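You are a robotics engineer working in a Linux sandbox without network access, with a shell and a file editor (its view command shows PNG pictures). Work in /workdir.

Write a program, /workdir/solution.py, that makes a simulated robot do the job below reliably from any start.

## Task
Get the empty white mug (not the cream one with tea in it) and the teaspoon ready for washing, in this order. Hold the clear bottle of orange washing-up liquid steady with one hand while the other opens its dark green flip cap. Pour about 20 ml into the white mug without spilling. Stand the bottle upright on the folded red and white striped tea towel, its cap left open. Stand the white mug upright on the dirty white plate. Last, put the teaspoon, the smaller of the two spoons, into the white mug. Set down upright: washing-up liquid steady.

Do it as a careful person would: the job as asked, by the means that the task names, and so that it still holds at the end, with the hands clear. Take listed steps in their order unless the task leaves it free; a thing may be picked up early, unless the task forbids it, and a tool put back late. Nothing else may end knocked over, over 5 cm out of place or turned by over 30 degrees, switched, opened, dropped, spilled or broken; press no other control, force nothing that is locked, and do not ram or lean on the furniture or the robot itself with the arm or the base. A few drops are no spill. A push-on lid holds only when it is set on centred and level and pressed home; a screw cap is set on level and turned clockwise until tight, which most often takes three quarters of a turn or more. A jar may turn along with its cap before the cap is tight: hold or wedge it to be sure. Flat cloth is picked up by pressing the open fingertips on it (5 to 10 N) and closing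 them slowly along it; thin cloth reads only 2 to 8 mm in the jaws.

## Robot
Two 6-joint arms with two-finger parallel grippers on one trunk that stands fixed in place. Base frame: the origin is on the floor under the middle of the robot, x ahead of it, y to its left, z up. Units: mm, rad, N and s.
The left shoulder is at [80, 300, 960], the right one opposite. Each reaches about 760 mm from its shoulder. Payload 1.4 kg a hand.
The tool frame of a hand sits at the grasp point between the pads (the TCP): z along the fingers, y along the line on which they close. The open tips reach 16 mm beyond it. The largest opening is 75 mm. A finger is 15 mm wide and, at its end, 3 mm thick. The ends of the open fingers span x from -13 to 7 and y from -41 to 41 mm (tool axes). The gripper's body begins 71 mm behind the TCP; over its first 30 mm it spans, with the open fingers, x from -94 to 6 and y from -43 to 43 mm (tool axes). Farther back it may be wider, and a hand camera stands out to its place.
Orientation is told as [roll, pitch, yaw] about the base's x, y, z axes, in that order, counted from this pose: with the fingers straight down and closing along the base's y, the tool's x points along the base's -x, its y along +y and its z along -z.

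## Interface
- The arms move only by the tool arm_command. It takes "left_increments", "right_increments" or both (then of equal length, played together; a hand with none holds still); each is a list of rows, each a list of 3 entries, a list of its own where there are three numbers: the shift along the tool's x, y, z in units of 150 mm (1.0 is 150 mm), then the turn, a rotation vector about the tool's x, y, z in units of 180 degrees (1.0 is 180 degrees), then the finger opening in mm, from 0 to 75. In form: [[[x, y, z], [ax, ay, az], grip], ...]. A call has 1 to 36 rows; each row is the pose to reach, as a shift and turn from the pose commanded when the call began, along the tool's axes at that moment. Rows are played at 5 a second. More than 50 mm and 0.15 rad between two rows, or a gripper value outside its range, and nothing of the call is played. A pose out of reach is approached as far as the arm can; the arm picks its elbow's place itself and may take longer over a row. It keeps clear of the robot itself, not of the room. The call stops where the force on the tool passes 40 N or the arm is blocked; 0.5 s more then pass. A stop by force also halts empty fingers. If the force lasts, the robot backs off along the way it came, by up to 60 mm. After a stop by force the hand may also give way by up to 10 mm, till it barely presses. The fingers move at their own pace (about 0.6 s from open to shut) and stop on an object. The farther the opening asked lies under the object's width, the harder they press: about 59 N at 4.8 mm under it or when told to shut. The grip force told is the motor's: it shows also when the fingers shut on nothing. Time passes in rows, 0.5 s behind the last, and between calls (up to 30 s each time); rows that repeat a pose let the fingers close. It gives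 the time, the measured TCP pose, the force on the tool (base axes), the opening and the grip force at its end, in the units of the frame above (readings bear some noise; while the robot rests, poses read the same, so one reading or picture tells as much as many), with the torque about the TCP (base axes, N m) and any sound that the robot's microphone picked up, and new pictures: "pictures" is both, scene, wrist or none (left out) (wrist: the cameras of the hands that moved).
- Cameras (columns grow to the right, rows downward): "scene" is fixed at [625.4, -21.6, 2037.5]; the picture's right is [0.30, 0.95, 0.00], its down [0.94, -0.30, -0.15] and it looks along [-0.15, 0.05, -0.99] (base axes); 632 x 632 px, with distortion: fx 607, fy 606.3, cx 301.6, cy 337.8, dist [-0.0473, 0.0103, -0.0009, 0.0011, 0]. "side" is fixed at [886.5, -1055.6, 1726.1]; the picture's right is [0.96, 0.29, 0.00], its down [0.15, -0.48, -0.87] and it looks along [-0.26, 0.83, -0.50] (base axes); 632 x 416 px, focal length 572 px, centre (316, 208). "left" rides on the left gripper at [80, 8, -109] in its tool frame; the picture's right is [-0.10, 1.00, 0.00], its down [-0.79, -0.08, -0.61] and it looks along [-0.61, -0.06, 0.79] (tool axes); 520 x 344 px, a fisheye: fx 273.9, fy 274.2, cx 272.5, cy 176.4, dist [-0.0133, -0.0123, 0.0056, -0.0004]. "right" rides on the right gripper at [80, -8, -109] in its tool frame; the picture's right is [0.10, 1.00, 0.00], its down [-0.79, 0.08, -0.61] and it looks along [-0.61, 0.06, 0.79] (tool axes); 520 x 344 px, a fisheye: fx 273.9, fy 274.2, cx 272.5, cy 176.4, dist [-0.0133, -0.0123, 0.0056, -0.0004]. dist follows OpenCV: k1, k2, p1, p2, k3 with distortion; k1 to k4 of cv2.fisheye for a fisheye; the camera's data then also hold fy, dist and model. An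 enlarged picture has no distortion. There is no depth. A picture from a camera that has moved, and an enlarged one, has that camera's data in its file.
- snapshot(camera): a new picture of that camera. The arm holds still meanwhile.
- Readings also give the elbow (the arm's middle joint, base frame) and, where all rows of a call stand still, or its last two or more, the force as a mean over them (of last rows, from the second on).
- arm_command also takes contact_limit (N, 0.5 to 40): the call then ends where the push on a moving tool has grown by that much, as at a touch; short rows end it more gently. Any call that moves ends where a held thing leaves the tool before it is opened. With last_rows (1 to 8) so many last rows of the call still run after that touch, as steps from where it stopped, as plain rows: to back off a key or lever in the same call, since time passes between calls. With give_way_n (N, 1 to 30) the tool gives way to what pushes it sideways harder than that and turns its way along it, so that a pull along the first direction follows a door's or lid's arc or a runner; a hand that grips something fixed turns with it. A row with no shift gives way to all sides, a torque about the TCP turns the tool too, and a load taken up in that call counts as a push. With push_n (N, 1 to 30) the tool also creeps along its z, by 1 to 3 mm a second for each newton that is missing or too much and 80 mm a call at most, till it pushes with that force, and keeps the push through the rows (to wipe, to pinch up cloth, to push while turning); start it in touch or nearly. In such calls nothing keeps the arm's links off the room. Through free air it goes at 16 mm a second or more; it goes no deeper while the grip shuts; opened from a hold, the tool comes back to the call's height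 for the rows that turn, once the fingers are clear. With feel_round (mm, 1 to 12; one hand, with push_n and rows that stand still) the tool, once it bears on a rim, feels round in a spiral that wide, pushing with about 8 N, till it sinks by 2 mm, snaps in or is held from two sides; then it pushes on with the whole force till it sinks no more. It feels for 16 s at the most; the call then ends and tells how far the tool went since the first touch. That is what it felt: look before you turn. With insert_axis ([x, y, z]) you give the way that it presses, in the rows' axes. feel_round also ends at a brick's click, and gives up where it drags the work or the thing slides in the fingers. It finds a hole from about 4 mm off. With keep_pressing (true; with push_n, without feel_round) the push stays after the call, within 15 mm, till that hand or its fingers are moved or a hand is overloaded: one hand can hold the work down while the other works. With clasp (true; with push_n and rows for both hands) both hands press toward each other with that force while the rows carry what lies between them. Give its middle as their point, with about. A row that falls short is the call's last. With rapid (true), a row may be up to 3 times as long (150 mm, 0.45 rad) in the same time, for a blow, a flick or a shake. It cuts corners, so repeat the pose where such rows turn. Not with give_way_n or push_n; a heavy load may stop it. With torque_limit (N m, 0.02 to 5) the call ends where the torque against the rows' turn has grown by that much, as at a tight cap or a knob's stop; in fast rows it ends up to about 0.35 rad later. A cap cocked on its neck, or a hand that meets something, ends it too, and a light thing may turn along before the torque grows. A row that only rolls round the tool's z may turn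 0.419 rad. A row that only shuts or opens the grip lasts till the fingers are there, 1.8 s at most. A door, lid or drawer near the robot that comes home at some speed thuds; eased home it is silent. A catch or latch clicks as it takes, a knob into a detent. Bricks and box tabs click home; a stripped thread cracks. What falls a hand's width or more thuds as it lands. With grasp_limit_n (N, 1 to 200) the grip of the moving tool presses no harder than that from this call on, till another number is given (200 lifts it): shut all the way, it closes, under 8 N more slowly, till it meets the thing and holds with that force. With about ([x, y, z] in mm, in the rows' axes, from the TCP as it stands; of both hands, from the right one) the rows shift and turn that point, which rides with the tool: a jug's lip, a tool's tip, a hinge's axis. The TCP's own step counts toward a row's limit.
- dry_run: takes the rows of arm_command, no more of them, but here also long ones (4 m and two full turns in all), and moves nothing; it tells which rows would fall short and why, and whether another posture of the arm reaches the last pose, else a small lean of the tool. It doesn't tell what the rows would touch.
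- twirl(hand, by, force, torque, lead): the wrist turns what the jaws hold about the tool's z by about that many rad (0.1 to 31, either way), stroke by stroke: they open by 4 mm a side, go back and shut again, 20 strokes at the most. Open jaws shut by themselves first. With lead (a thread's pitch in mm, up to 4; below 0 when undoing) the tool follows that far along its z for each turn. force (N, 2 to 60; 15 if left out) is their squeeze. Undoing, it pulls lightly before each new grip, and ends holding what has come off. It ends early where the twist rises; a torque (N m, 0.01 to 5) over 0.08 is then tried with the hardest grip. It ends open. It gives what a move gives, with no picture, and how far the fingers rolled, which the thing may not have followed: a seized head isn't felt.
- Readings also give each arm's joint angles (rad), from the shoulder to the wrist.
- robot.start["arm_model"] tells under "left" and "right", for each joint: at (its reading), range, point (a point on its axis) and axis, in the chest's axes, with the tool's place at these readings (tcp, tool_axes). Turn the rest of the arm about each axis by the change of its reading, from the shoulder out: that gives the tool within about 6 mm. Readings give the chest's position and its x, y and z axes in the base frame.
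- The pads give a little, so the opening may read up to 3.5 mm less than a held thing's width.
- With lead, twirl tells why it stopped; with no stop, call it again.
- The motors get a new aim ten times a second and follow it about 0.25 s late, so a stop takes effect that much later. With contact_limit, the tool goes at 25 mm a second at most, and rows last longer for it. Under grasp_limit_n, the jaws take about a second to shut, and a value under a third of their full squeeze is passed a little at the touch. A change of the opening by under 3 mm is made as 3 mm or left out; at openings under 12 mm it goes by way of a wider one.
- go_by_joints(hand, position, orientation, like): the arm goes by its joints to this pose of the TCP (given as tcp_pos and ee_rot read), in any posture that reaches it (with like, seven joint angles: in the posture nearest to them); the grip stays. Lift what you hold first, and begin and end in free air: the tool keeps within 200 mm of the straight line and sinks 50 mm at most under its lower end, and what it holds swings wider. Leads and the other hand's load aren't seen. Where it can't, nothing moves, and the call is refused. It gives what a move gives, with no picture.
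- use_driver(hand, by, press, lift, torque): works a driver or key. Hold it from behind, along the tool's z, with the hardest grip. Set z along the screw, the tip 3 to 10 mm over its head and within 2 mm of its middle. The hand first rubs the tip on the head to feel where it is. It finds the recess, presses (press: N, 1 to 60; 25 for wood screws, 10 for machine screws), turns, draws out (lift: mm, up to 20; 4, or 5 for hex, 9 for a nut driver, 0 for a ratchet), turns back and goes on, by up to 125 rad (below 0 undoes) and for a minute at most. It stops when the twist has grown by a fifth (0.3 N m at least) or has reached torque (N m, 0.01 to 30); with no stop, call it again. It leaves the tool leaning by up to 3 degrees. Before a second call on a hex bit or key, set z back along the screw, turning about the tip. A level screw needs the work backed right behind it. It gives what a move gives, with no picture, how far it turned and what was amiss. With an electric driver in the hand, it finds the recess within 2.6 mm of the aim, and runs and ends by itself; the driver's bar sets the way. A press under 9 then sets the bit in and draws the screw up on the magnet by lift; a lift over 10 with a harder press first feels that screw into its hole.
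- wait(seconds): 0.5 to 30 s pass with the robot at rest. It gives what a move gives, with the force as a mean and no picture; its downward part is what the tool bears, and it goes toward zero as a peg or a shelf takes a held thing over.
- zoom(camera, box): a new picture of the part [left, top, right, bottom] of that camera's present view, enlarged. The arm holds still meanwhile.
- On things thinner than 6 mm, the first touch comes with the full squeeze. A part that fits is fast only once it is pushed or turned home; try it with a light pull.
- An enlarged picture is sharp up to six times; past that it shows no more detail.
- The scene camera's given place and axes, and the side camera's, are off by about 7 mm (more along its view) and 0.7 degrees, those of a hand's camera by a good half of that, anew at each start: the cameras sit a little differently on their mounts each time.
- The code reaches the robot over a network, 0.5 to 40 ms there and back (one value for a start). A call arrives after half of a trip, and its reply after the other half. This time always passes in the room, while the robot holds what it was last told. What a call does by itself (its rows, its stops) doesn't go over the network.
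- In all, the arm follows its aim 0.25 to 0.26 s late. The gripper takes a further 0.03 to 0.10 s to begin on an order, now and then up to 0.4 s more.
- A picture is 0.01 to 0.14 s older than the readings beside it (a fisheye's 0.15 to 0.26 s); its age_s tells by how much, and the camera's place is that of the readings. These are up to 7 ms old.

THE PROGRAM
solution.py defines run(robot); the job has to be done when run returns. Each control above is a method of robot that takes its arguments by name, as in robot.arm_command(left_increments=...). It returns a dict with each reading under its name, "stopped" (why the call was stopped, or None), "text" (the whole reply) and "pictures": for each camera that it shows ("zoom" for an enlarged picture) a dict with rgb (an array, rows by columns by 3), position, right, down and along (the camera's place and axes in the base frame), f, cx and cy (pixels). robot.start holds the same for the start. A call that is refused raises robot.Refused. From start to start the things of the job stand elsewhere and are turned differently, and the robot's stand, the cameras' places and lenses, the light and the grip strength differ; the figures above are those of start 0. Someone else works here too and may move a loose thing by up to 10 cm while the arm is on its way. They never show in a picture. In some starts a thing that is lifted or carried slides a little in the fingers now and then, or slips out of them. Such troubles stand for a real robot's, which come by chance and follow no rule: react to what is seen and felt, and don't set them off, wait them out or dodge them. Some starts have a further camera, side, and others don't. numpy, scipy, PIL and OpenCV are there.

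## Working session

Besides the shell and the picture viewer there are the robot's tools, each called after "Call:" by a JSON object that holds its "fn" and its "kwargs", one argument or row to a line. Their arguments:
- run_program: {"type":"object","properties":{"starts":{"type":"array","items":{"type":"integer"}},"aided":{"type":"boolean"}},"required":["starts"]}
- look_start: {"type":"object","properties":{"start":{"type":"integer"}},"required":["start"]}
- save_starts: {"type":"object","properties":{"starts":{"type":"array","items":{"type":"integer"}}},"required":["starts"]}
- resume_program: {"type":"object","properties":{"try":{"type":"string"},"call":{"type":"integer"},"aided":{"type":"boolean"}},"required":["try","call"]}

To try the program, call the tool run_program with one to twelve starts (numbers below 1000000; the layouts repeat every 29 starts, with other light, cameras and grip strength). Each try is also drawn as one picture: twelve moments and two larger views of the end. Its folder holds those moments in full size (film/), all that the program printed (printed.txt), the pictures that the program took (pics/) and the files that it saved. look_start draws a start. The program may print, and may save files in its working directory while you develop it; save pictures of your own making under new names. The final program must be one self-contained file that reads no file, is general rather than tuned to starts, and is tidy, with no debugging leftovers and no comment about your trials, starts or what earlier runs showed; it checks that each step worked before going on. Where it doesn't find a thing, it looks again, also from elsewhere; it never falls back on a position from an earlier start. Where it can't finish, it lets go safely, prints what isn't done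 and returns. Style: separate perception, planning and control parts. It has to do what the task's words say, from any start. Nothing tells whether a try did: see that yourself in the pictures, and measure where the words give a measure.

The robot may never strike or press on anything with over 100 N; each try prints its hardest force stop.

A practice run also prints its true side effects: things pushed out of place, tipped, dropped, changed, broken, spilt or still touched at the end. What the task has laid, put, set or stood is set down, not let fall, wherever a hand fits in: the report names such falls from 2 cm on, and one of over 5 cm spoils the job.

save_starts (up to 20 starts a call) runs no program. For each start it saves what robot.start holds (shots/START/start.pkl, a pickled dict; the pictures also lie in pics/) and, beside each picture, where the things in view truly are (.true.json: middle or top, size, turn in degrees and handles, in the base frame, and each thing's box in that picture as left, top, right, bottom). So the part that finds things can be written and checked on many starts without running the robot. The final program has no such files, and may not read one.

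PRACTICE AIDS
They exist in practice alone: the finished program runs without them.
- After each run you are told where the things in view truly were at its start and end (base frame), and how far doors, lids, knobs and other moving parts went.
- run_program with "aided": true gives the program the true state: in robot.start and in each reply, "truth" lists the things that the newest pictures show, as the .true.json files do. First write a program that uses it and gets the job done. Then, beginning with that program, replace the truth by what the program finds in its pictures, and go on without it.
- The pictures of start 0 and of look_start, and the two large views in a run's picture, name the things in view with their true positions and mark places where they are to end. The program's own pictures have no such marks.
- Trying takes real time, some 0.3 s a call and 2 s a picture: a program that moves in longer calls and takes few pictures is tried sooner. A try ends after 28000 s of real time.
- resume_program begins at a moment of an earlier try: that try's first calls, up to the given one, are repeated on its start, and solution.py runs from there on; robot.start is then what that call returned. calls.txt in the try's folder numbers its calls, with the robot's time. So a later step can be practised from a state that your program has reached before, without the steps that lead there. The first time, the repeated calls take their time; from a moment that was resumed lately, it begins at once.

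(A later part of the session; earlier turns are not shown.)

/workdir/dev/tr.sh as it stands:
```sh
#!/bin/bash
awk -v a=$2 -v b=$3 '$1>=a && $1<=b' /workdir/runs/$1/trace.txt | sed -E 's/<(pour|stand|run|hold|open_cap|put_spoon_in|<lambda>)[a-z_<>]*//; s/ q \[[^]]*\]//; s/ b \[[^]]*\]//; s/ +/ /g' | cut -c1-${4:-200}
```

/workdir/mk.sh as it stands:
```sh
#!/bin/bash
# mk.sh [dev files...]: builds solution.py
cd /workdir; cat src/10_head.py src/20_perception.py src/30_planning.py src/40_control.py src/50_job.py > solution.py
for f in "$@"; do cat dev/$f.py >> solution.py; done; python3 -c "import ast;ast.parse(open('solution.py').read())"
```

Call:
{"fn": "run_program", "kwargs": {
  "starts": [32,35,45,47,40,41,43,46],
  "aided": true
}}

```text
start 32: the program ran to its end; ended at 147 s after 105 calls; force stops 0; side effects: spilled 21 ml or g; washing up liquid is still touched; something was spilt; picture: runs/049_start32/film.png
truly, at the start (base frame, mm): washing-up liquid bottle middle [468.0, 137.0, 1007.0], turned 148.0 degrees; flip lid middle [469.0, 138.0, 1118.0], turned to -0.0 degrees (shut 0.0, open 150.0); mug middle [460.0, 298.0, 947.0], turned -115.0 degrees; folded tea towel middle [785.0, 105.0, 908.0], turned -155.0 degrees; side plate middle [561.0, -38.0, 910.0], turned -2.0 degrees; teaspoon middle [537.0, -188.0, 907.0], turned -11.0 degrees; cutlery drawer middle [609.0, 250.0, 754.0], slid to 0.0 (shut 0.0, open 400.0); tumbler middle [600.0, -470.0, 946.0], turned -90.0 degrees; food cupboard door middle [424.0, -251.0, 503.0], turned to 0.0 degrees (shut 0.0, open 100.0); utensil drawer middle [608.0, 250.0, 600.0], slid to 0.0 (shut 0.0, open 400.0); mug middle [740.0, -270.0, 947.0], turned -125.0 degrees
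truly, at the end (base frame, mm): washing-up liquid bottle middle [362.0, 85.0, 1047.0], turned 161.0 degrees; flip lid middle [353.0, 57.0, 1158.0], turned to 150.0 degrees (shut 0.0, open 150.0); mug middle [460.0, 298.0, 947.0], turned -115.0 degrees; folded tea towel middle [785.0, 105.0, 908.0], turned -155.0 degrees; side plate middle [561.0, -38.0, 910.0], turned -2.0 degrees; teaspoon middle [537.0, -188.0, 907.0], turned -11.0 degrees; tumbler middle [600.0, -470.0, 946.0], turned -90.0 degrees; cutlery drawer middle [609.0, 250.0, 754.0], slid to 0.0 (shut 0.0, open 400.0)
truly, parts that move: flip lid turns from 0 (shut) to 150 (open) degrees: -0 at the start, -0 to 150 on the way, 150 at the end; cutlery drawer slides from 0 (shut) to 400 (open) mm: 0 at the start, 0 to 0 on the way, 0 at the end; food cupboard door turns from 0 (shut) to 100 (open) degrees: 0 at the start, 0 to 0 on the way, 0 at the end; utensil drawer slides from 0 (shut) to 400 (open) mm: 0 at the start, 0 to 0 on the way, 0 at the end; kettle switch turns from 0 (shut) to 14 (open) degrees: 0 at the start, 0 to 0 on the way, 0 at the end
[100] BEAT rows 30 dt 6.50 tilt before 71.6 after 0.9

start 35: the program ran to its end; ended at 185 s after 150 calls; force stops 0; side effects: spilled 20 ml or g; washing up liquid is still touched; something was spilt; picture: runs/049_start35/film.png
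truly, at the start (base frame, mm): washing-up liquid bottle middle [481.0, 16.0, 1007.0], turned -10.0 degrees; flip lid middle [481.0, 15.0, 1118.0], turned to -0.0 degrees (shut 0.0, open 150.0); mug middle [514.0, 175.0, 947.0], turned 33.0 degrees; folded tea towel middle [749.0, -61.0, 908.0], turned 126.0 degrees; side plate middle [468.0, -175.0, 910.0], turned 6.0 degrees; teaspoon middle [492.0, -377.0, 907.0], turned -160.0 degrees; cutlery drawer middle [559.0, 100.0, 754.0], slid to 0.0 (shut 0.0, open 400.0); food cupboard door middle [374.0, -401.0, 503.0], turned to 0.0 degrees (shut 0.0, open 100.0); tumbler middle [550.0, -620.0, 946.0], turned -90.0 degrees; mug middle [690.0, -420.0, 947.0], turned -125.0 degrees; utensil drawer middle [558.0, 100.0, 600.0], slid to 0.0 (shut 0.0, open 400.0); mug middle [730.0, -260.0, 947.0], turned -70.0 degrees; spoon middle [705.0, 285.0, 909.0], turned -16.0 degrees; fork middle [725.0, 375.0, 911.0], turned 18.0 degrees
truly, at the end (base frame, mm): washing-up liquid bottle middle [259.0, 97.0, 1046.0], turned 103.0 degrees; flip lid middle [231.0, 91.0, 1157.0], turned to 150.0 degrees (shut 0.0, open 150.0); mug middle [514.0, 175.0, 947.0], turned 33.0 degrees; folded tea towel middle [749.0, -61.0, 908.0], turned 126.0 degrees; side plate middle [468.0, -175.0, 910.0], turned 6.0 degrees; teaspoon middle [492.0, -377.0, 907.0], turned -160.0 degrees; cutlery drawer middle [559.0, 100.0, 754.0], slid to 0.0 (shut 0.0, open 400.0)
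truly, parts that move: flip lid turns from 0 (shut) to 150 (open) degrees: -0 at the start, -0 to 150 on the way, 150 at the end; cutlery drawer slides from 0 (shut) to 400 (open) mm: 0 at the start, 0 to 0 on the way, 0 at the end; food cupboard door turns from 0 (shut) to 100 (open) degrees: 0 at the start, 0 to 0 on the way, 0 at the end; utensil drawer slides from 0 (shut) to 400 (open) mm: 0 at the start, 0 to 0 on the way, 0 at the end
[145] BEAT rows 30 dt 6.50 tilt before 71.9 after 0.4

start 45: the program ran to its end; ended at 113 s after 82 calls; force stops 0; side effects: spilled 20 ml or g; washing up liquid is still touched; something was spilt; picture: runs/049_start45/film.png
truly, at the start (base frame, mm): washing-up liquid bottle middle [453.0, 53.0, 1007.0], turned -107.0 degrees; flip lid middle [452.0, 53.0, 1118.0], turned to -0.0 degrees (shut 0.0, open 150.0); mug middle [495.0, 346.0, 947.0], turned 25.0 degrees; folded tea towel middle [753.0, -2.0, 908.0], turned -33.0 degrees; side plate middle [530.0, -120.0, 910.0], turned -90.0 degrees; teaspoon middle [598.0, -341.0, 907.0], turned 68.0 degrees; cutlery drawer middle [609.0, 150.0, 754.0], slid to 0.0 (shut 0.0, open 400.0); tumbler middle [600.0, -570.0, 946.0], turned -90.0 degrees; food cupboard door middle [424.0, -351.0, 503.0], turned to 0.0 degrees (shut 0.0, open 100.0); utensil drawer middle [608.0, 150.0, 600.0], slid to 0.0 (shut 0.0, open 400.0); mug middle [740.0, -370.0, 947.0], turned -125.0 degrees
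truly, at the end (base frame, mm): washing-up liquid bottle middle [645.0, 148.0, 1037.0], turned -142.0 degrees; flip lid middle [661.0, 127.0, 1149.0], turned to 150.0 degrees (shut 0.0, open 150.0); mug middle [495.0, 346.0, 947.0], turned 25.0 degrees; folded tea towel middle [753.0, -2.0, 908.0], turned -33.0 degrees; side plate middle [530.0, -120.0, 910.0], turned -90.0 degrees; teaspoon middle [598.0, -341.0, 907.0], turned 68.0 degrees; cereal bowl middle [815.0, 215.0, 934.0], turned -90.0 degrees; spoon middle [755.0, 335.0, 909.0], turned -16.0 degrees; cutlery drawer middle [609.0, 150.0, 754.0], slid to 0.0 (shut 0.0, open 400.0); fork middle [775.0, 425.0, 911.0], turned 18.0 degrees; mug middle [780.0, -210.0, 947.0], turned -70.0 degrees; teapot lid middle [1031.0, 96.0, 1029.0], turned -78.0 degrees; teapot middle [1030.0, 100.0, 959.0], turned -78.0 degrees; used juice glass middle [960.0, 390.0, 946.0], turned -90.0 degrees
truly, parts that move: flip lid turns from 0 (shut) to 150 (open) degrees: -0 at the start, -0 to 150 on the way, 150 at the end; cutlery drawer slides from 0 (shut) to 400 (open) mm: 0 at the start, 0 to 0 on the way, 0 at the end; food cupboard door turns from 0 (shut) to 100 (open) degrees: 0 at the start, 0 to 0 on the way, 0 at the end; utensil drawer slides from 0 (shut) to 400 (open) mm: 0 at the start, 0 to 0 on the way, 0 at the end
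[77] BEAT rows 30 dt 6.50 tilt before 72.0 after 0.5

start 47: the program ran to its end; ended at 156 s after 111 calls; force stops 0; side effects: spilled 19 ml or g; washing up liquid is still touched; something was spilt; picture: runs/049_start47/film.png
truly, at the start (base frame, mm): washing-up liquid bottle middle [528.0, -388.0, 1007.0], turned -11.0 degrees; flip lid middle [528.0, -389.0, 1118.0], turned to -0.0 degrees (shut 0.0, open 150.0); mug middle [689.0, -148.0, 947.0], turned 85.0 degrees; folded tea towel middle [585.0, -614.0, 908.0], turned -51.0 degrees; side plate middle [269.0, -577.0, 910.0], turned 140.0 degrees; teaspoon middle [119.0, -643.0, 907.0], turned -54.0 degrees; cutlery drawer middle [572.0, -360.0, 754.0], slid to 0.0 (shut 0.0, open 400.0); utensil drawer middle [572.0, -359.0, 600.0], slid to 0.0 (shut 0.0, open 400.0)
truly, at the end (base frame, mm): washing-up liquid bottle middle [471.0, -49.0, 1040.0], turned 56.0 degrees; flip lid middle [444.0, -36.0, 1151.0], turned to 150.0 degrees (shut 0.0, open 150.0); mug middle [689.0, -148.0, 947.0], turned 85.0 degrees; folded tea towel middle [585.0, -614.0, 908.0], turned -51.0 degrees; side plate middle [269.0, -577.0, 910.0], turned 140.0 degrees; teaspoon middle [119.0, -643.0, 907.0], turned -54.0 degrees
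truly, parts that move: flip lid turns from 0 (shut) to 150 (open) degrees: -0 at the start, -0 to 150 on the way, 150 at the end; cutlery drawer slides from 0 (shut) to 400 (open) mm: 0 at the start, 0 to 0 on the way, 0 at the end; utensil drawer slides from 0 (shut) to 400 (open) mm: 0 at the start, 0 to 0 on the way, 0 at the end; kettle switch turns from 0 (shut) to 14 (open) degrees: 0 at the start, 0 to 0 on the way, 0 at the end
[106] BEAT rows 30 dt 6.50 tilt before 71.5 after 0.8

start 40: the program ran to its end; ended at 147 s after 108 calls; force stops 0; side effects: spilled 20 ml or g; washing up liquid is still touched; something was spilt; picture: runs/049_start40/film.png
truly, at the start (base frame, mm): washing-up liquid bottle middle [483.0, 64.0, 1007.0], turned 35.0 degrees; flip lid middle [484.0, 63.0, 1118.0], turned to -0.0 degrees (shut 0.0, open 150.0); mug middle [545.0, 234.0, 947.0], turned 25.0 degrees; folded tea towel middle [770.0, -30.0, 908.0], turned -90.0 degrees; side plate middle [580.0, -170.0, 910.0], turned -90.0 degrees; teaspoon middle [637.0, -349.0, 907.0], turned -158.0 degrees; food cupboard door middle [474.0, -401.0, 503.0], turned to 0.0 degrees (shut 0.0, open 100.0); tumbler middle [650.0, -620.0, 946.0], turned -90.0 degrees; mug middle [790.0, -420.0, 947.0], turned -125.0 degrees; cutlery drawer middle [659.0, 100.0, 754.0], slid to 0.0 (shut 0.0, open 400.0); mug middle [830.0, -260.0, 947.0], turned -70.0 degrees
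truly, at the end (base frame, mm): washing-up liquid bottle middle [288.0, 178.0, 1039.0], turned 105.0 degrees; flip lid middle [263.0, 176.0, 1153.0], turned to 142.7 degrees (shut 0.0, open 150.0); mug middle [545.0, 234.0, 947.0], turned 25.0 degrees; folded tea towel middle [770.0, -30.0, 908.0], turned -90.0 degrees; side plate middle [580.0, -170.0, 910.0], turned -90.0 degrees; teaspoon middle [637.0, -349.0, 907.0], turned -158.0 degrees
truly, parts that move: flip lid turns from 0 (shut) to 150 (open) degrees: -0 at the start, -0 to 142.7 on the way, 142.7 at the end; food cupboard door turns from 0 (shut) to 100 (open) degrees: 0 at the start, 0 to 0 on the way, 0 at the end; cutlery drawer slides from 0 (shut) to 400 (open) mm: 0 at the start, 0 to 0 on the way, 0 at the end
[103] BEAT rows 30 dt 6.60 tilt before 71.3 after 0.4

start 41: the program ran to its end; ended at 141 s after 116 calls; force stops 0; side effects: spilled 20 ml or g; washing up liquid is still touched; something was spilt; picture: runs/049_start41/film.png
truly, at the start (base frame, mm): washing-up liquid bottle middle [494.0, 99.0, 1007.0], turned 15.0 degrees; flip lid middle [494.0, 98.0, 1118.0], turned to -0.0 degrees (shut 0.0, open 150.0); mug middle [622.0, 328.0, 947.0], turned -149.0 degrees; folded tea towel middle [770.0, -30.0, 908.0], turned -90.0 degrees; side plate middle [580.0, -170.0, 910.0], turned -90.0 degrees; teaspoon middle [618.0, -335.0, 907.0], turned 165.0 degrees; cutlery drawer middle [659.0, 100.0, 754.0], slid to 0.0 (shut 0.0, open 400.0); food cupboard door middle [474.0, -401.0, 503.0], turned to 0.0 degrees (shut 0.0, open 100.0); tumbler middle [650.0, -620.0, 946.0], turned -90.0 degrees; mug middle [790.0, -420.0, 947.0], turned -125.0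 degrees; mug middle [830.0, -260.0, 947.0], turned -70.0 degrees; utensil drawer middle [658.0, 100.0, 600.0], slid to 0.0 (shut 0.0, open 400.0); spoon middle [805.0, 285.0, 909.0], turned -16.0 degrees
truly, at the end (base frame, mm): washing-up liquid bottle middle [430.0, 474.0, 1045.0], turned 53.0 degrees; flip lid middle [408.0, 491.0, 1158.0], turned to 146.0 degrees (shut 0.0, open 150.0); mug middle [622.0, 328.0, 947.0], turned -149.0 degrees; folded tea towel middle [770.0, -30.0, 908.0], turned -90.0 degrees; side plate middle [580.0, -170.0, 910.0], turned -90.0 degrees; teaspoon middle [618.0, -335.0, 907.0], turned 165.0 degrees; milk pan middle [810.0, 570.0, 949.0], turned 90.0 degrees
truly, parts that move: flip lid turns from 0 (shut) to 150 (open) degrees: -0 at the start, -0 to 146 on the way, 146 at the end; cutlery drawer slides from 0 (shut) to 400 (open) mm: 0 at the start, 0 to 0 on the way, 0 at the end; food cupboard door turns from 0 (shut) to 100 (open) degrees: 0 at the start, 0 to 0 on the way, 0 at the end; utensil drawer slides from 0 (shut) to 400 (open) mm: 0 at the start, 0 to 0 on the way, 0 at the end
[111] BEAT rows 30 dt 6.70 tilt before 71.7 after 1.1

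start 43: the program ran to its end; ended at 131 s after 103 calls; force stops 0; side effects: spilled 20 ml or g; washing up liquid is still touched; something was spilt; picture: runs/049_start43/film.png
truly, at the start (base frame, mm): washing-up liquid bottle middle [520.0, -44.0, 1007.0], turned -134.0 degrees; flip lid middle [519.0, -43.0, 1118.0], turned to -0.0 degrees (shut 0.0, open 150.0); mug middle [485.0, 294.0, 947.0], turned -163.0 degrees; folded tea towel middle [777.0, -106.0, 908.0], turned -33.0 degrees; side plate middle [530.0, -220.0, 910.0], turned -90.0 degrees; teaspoon middle [467.0, -366.0, 907.0], turned 173.0 degrees; cutlery drawer middle [609.0, 50.0, 754.0], slid to 0.0 (shut 0.0, open 400.0); food cupboard door middle [424.0, -451.0, 503.0], turned to 0.0 degrees (shut 0.0, open 100.0)
truly, at the end (base frame, mm): washing-up liquid bottle middle [624.0, 82.0, 1038.0], turned -157.0 degrees; flip lid middle [641.0, 60.0, 1150.0], turned to 150.0 degrees (shut 0.0, open 150.0); mug middle [485.0, 294.0, 947.0], turned -163.0 degrees; folded tea towel middle [777.0, -106.0, 908.0], turned -33.0 degrees; side plate middle [530.0, -220.0, 910.0], turned -90.0 degrees; teaspoon middle [467.0, -366.0, 907.0], turned 173.0 degrees; cereal bowl middle [815.0, 115.0, 934.0], turned -90.0 degrees; spoon middle [755.0, 235.0, 909.0], turned -16.0 degrees; cutlery drawer middle [609.0, 50.0, 754.0], slid to 0.0 (shut 0.0, open 400.0); fork middle [775.0, 325.0, 911.0], turned 18.0 degrees; used juice glass middle [960.0, 290.0, 946.0], turned -90.0 degrees; teapot lid middle [1031.0, -4.0, 1029.0], turned -78.0 degrees; teapot middle [1030.0, 0.0, 959.0], turned -78.0 degrees; mug middle [780.0, -310.0, 947.0], turned -70.0 degrees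; milk pan middle [760.0, 520.0, 949.0], turned 90.0 degrees
truly, parts that move: flip lid turns from 0 (shut) to 150 (open) degrees: -0 at the start, -0 to 150 on the way, 150 at the end; cutlery drawer slides from 0 (shut) to 400 (open) mm: 0 at the start, 0 to 0 on the way, 0 at the end; food cupboard door turns from 0 (shut) to 100 (open) degrees: 0 at the start, 0 to 0 on the way, 0 at the end; utensil drawer slides from 0 (shut) to 400 (open) mm: 0 at the start, 0 to 0 on the way, 0 at the end
[98] BEAT rows 30 dt 6.50 tilt before 72.0 after 0.3

start 46: the program ran to its end; ended at 189 s after 144 calls; force stops 0; side effects: spilled 22 ml or g; washing up liquid is still touched; something was spilt; picture: runs/049_start46/film.png
truly, at the start (base frame, mm): washing-up liquid bottle middle [486.0, 53.0, 1007.0], turned 41.0 degrees; flip lid middle [487.0, 52.0, 1118.0], turned to -0.0 degrees (shut 0.0, open 150.0); mug middle [497.0, 259.0, 947.0], turned -37.0 degrees; folded tea towel middle [755.0, -103.0, 908.0], turned -38.0 degrees; side plate middle [480.0, -183.0, 910.0], turned 85.0 degrees; teaspoon middle [573.0, -458.0, 907.0], turned 99.0 degrees; cutlery drawer middle [609.0, 50.0, 754.0], slid to 0.0 (shut 0.0, open 400.0); food cupboard door middle [424.0, -451.0, 503.0], turned to 0.0 degrees (shut 0.0, open 100.0)
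truly, at the end (base frame, mm): washing-up liquid bottle middle [250.0, 173.0, 1028.0], turned 116.0 degrees; flip lid middle [228.0, 166.0, 1142.0], turned to 145.5 degrees (shut 0.0, open 150.0); mug middle [497.0, 259.0, 947.0], turned -37.0 degrees; folded tea towel middle [755.0, -103.0, 908.0], turned -38.0 degrees; side plate middle [480.0, -183.0, 910.0], turned 85.0 degrees; teaspoon middle [573.0, -458.0, 907.0], turned 99.0 degrees
truly, parts that move: flip lid turns from 0 (shut) to 150 (open) degrees: -0 at the start, -0 to 145.5 on the way, 145.5 at the end; cutlery drawer slides from 0 (shut) to 400 (open) mm: 0 at the start, 0 to 0 on the way, 0 at the end; food cupboard door turns from 0 (shut) to 100 (open) degrees: 0 at the start, 0 to 0 on the way, 0 at the end; utensil drawer slides from 0 (shut) to 400 (open) mm: 0 at the start, 0 to 0 on the way, 0 at the end
[34] TROUBLE the bottle has slipped
Looking again, as the bottle has slipped.
[37] TROUBLE the right arm stopped (right hand): the held thing left the tool; the commanded pose is now the measured one
Looking again, as the right arm stopped (right hand): the held thing left the tool; the commanded pose is now the measured one.
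[139] BEAT rows 30 dt 6.50 tilt before 71.5 after 0.9
```

```bash
cd /workdir; dev/tr.sh 049_start46 28 44 220; cat runs/049_start46/said.txt | head -30
```

```text
29 46.1 r 11 settle<grip at [ 478.7 53.6 1049. ] y39 p-2 lag [1.1 0.5 3.1] [ 0. 0.1 -0.3 -0.2 0.2 0.1] w 0.0 F [-0.6 -1.3 -1.1] gap 75.0 
30 48.8 r 11 settle<grip at [ 479.4 54.1 1051.3] y39 p-2 lag [0.4 0.4 2.5] [-0. -0. -0.1 -0.3 -0.1 0.1] w 0.0 F [ 0.8 0.4 -0.8] gap 75.0 
31 50.4 r 3 fingers<grip at [ 479.6 54.2 1053. ] y39 p-3 lag [0.2 0.3 0.8] [-0. -0. -0.1 0.1 -0.1 0.1] w 0.0 F [ 0.8 -0.3 0.5] gap 45.5 
32 51.3 r H glide<lift<lift<carry at [ 479.8 54.4 1056.5] y39 p-1 lag [ 0.3 0.2 36.7] [-0. -1.9 -1.3 -2.2 -0.1 0.1] w 2.9 F [ 0.6 -0.2 -5.2] gap 45.5 bottle@[ 485 52 1008] y41.0 t2
33 52.1 r H glide<lift<lift<carry at [ 478.6 53.3 1069.7] y39 p-1 lag [ 0.1 0.5 52. ] [-0. -2. -1.7 -4.6 -0.1 0.3] w 2.9 F [ 0.2 0. -5.9] gap 45.5 bottle@[ 484 51 1020] y41.0 t2
34 52.8 r H glide<lift<lift<carry at [ 477.9 52.3 1129.1] y39 p-9 lag [-2.4 1.1 21.4] [ 0.2 -0.8 -1. -1.5 -0.1 0.2] w 2.9 F [ 0. 1. -1.3] gap 37.1 bottle@[ 485 61 1007] y43.0 t2
35 53.4 r H glide<touch_down<clear_hands at [ 477.4 54. 1132.2] y40 p-9 lag [-7. -6.3 64.8] [-0.2 -3.1 -2.7 -3.1 -0.4 0.1] w 2.9 F [0.5 0.7 0.6] gap 33.0 stopped (right hand): the held thing left the tool; the commanded 
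36 54.1 l H regain<_check<glide<touch_down at [ 324.3 300.9 1177.4] y0 p21 lag [ 0.5 -0.3 0.1] [ 0.1 0. 0. -0.2 0. 0.1] w 0.0 F [ 0.3 0.2 -0.8] gap 75.0 
37 54.9 r H regain<_check<glide<touch_down at [ 477.7 53.5 1135.9] y40 p-10 lag [-5.2 -4. 54.2] [-0. -2. -1.8 -4.9 -0.2 0.2] w 2.9 F [-0.1 -0.9 -7.8] gap 33.0 bottle@[ 486 60 1007] y43.0 t2
38 55.7 r H glide<touch_down<clear_hands at [ 477.3 53.3 1149. ] y40 p-11 lag [-7.8 -5. 55.1] [ 0.1 -2.3 -1.7 -4.6 -0.1 0.1] w 2.9 F [ 0.5 1.1 -4.8] gap 33.0 bottle@[ 487 62 1022] y43.0 t2
39 56.4 r H touch_down<clear_hands at [ 476.2 53.5 1147.9] y39 p-12 lag [-2.8 -1.7 30.9] [ 0.1 -0.6 -0.6 -4.8 0.1 0.1] w 2.9 F [-0.6 0.2 0.5] gap 33.0 bottle@[ 488 63 1022] y43.0 t3
40 57.2 r 1 glide<bear_down<clear_hands at [ 476.5 54.6 1133.2] y39 p-10 lag [0.2 0.5 9.3] [ 0.1 0.1 -0.2 -2.2 0.3 -0. ] w 0.0 F [-0.7 -1.1 1.5] gap 33.0 bottle@[ 485 61 1007] y43.0 t2
41 58.5 r 3 fingers<release<let_go<clear_hands at [ 476.1 54.9 1140.6] y39 p-11 lag [0.6 0.3 2. ] [ 0. 0.1 -0.2 -0.5 0.1 -0. ] w 0.0 F [-1.2 -0.5 0.7] gap 74.8 
42 60.6 r 8 glide<withdraw<let_go<clear_hands at [ 440.7 23.2 1145.9] y39 p-11 lag [-2.3 -3.1 -1. ] [-0.2 -0.8 0.8 0.2 -0.4 0.1] w 0.0 F [1.4 3.2 0.2] gap 74.8 
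43 64.0 r 14 go<withdraw<let_go<clear_hands at [ 321.9 -299.9 1182. ] y0 p20 lag [-1.4 -2.4 -0.6] [-0.7 -0.2 0.1 0.2 -0.3 -0.2] w 0.0 F [ 0. 2.3 -3.2] gap 74.8 
[5 9s] note plate (464,-183,900,0) 0.79  
[5 9s] note towel (740,-108,900,50) 0.91  
[6 9s] note bottle (474,50,899,41) 0.68 lid 0 [ 486   53 1007] y41.0 t0
[7 9s] note mug (470,268,900,-38) 0.91  [497 259 947] y-37.0 t0
[8 9s] tint 0.10 n68
[9 9s] note spoon (557,-458,899,99) 0.74  [ 573 -458  907] y99.0 t0
[31 50s] gripped right bottle  y40 p0 gap 45.5 miss [-0.6 -0.7  0.7]
[34 53s] TROUBLE the bottle has slipped
[37 55s] TROUBLE the right arm stopped (right hand): the held thing left the tool; the commanded pose is now the measured one
[45 64s] note bottle (470,60,900,42) 0.67 lid 0 [ 482   63 1007] y43.0 t0
[71 103s] gripped right bottle  y41 p0 gap 45.5 miss [0.4 0.8 1.1]
[76 107s] lifted bottle w 2.7 z 935.0 gap 45.5
[88 117s] set bottle (478,124,900,90) miss [-1.5  3.3 -0.3]
[102 136s] pinch 28.6
[109 154s] lid 132
[112 158s] lifted bottle w 2.8 z 936.0 gap 45.4
[121 165s] confirm mug 96 0.77/0.77
[139 185s] BEAT rows 30 dt 6.50 tilt before 71.5 after 0.9
[144 188s] cpu 18
```

```bash
cd /workdir; ./mk.sh harness
```

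```text
(no output)
```

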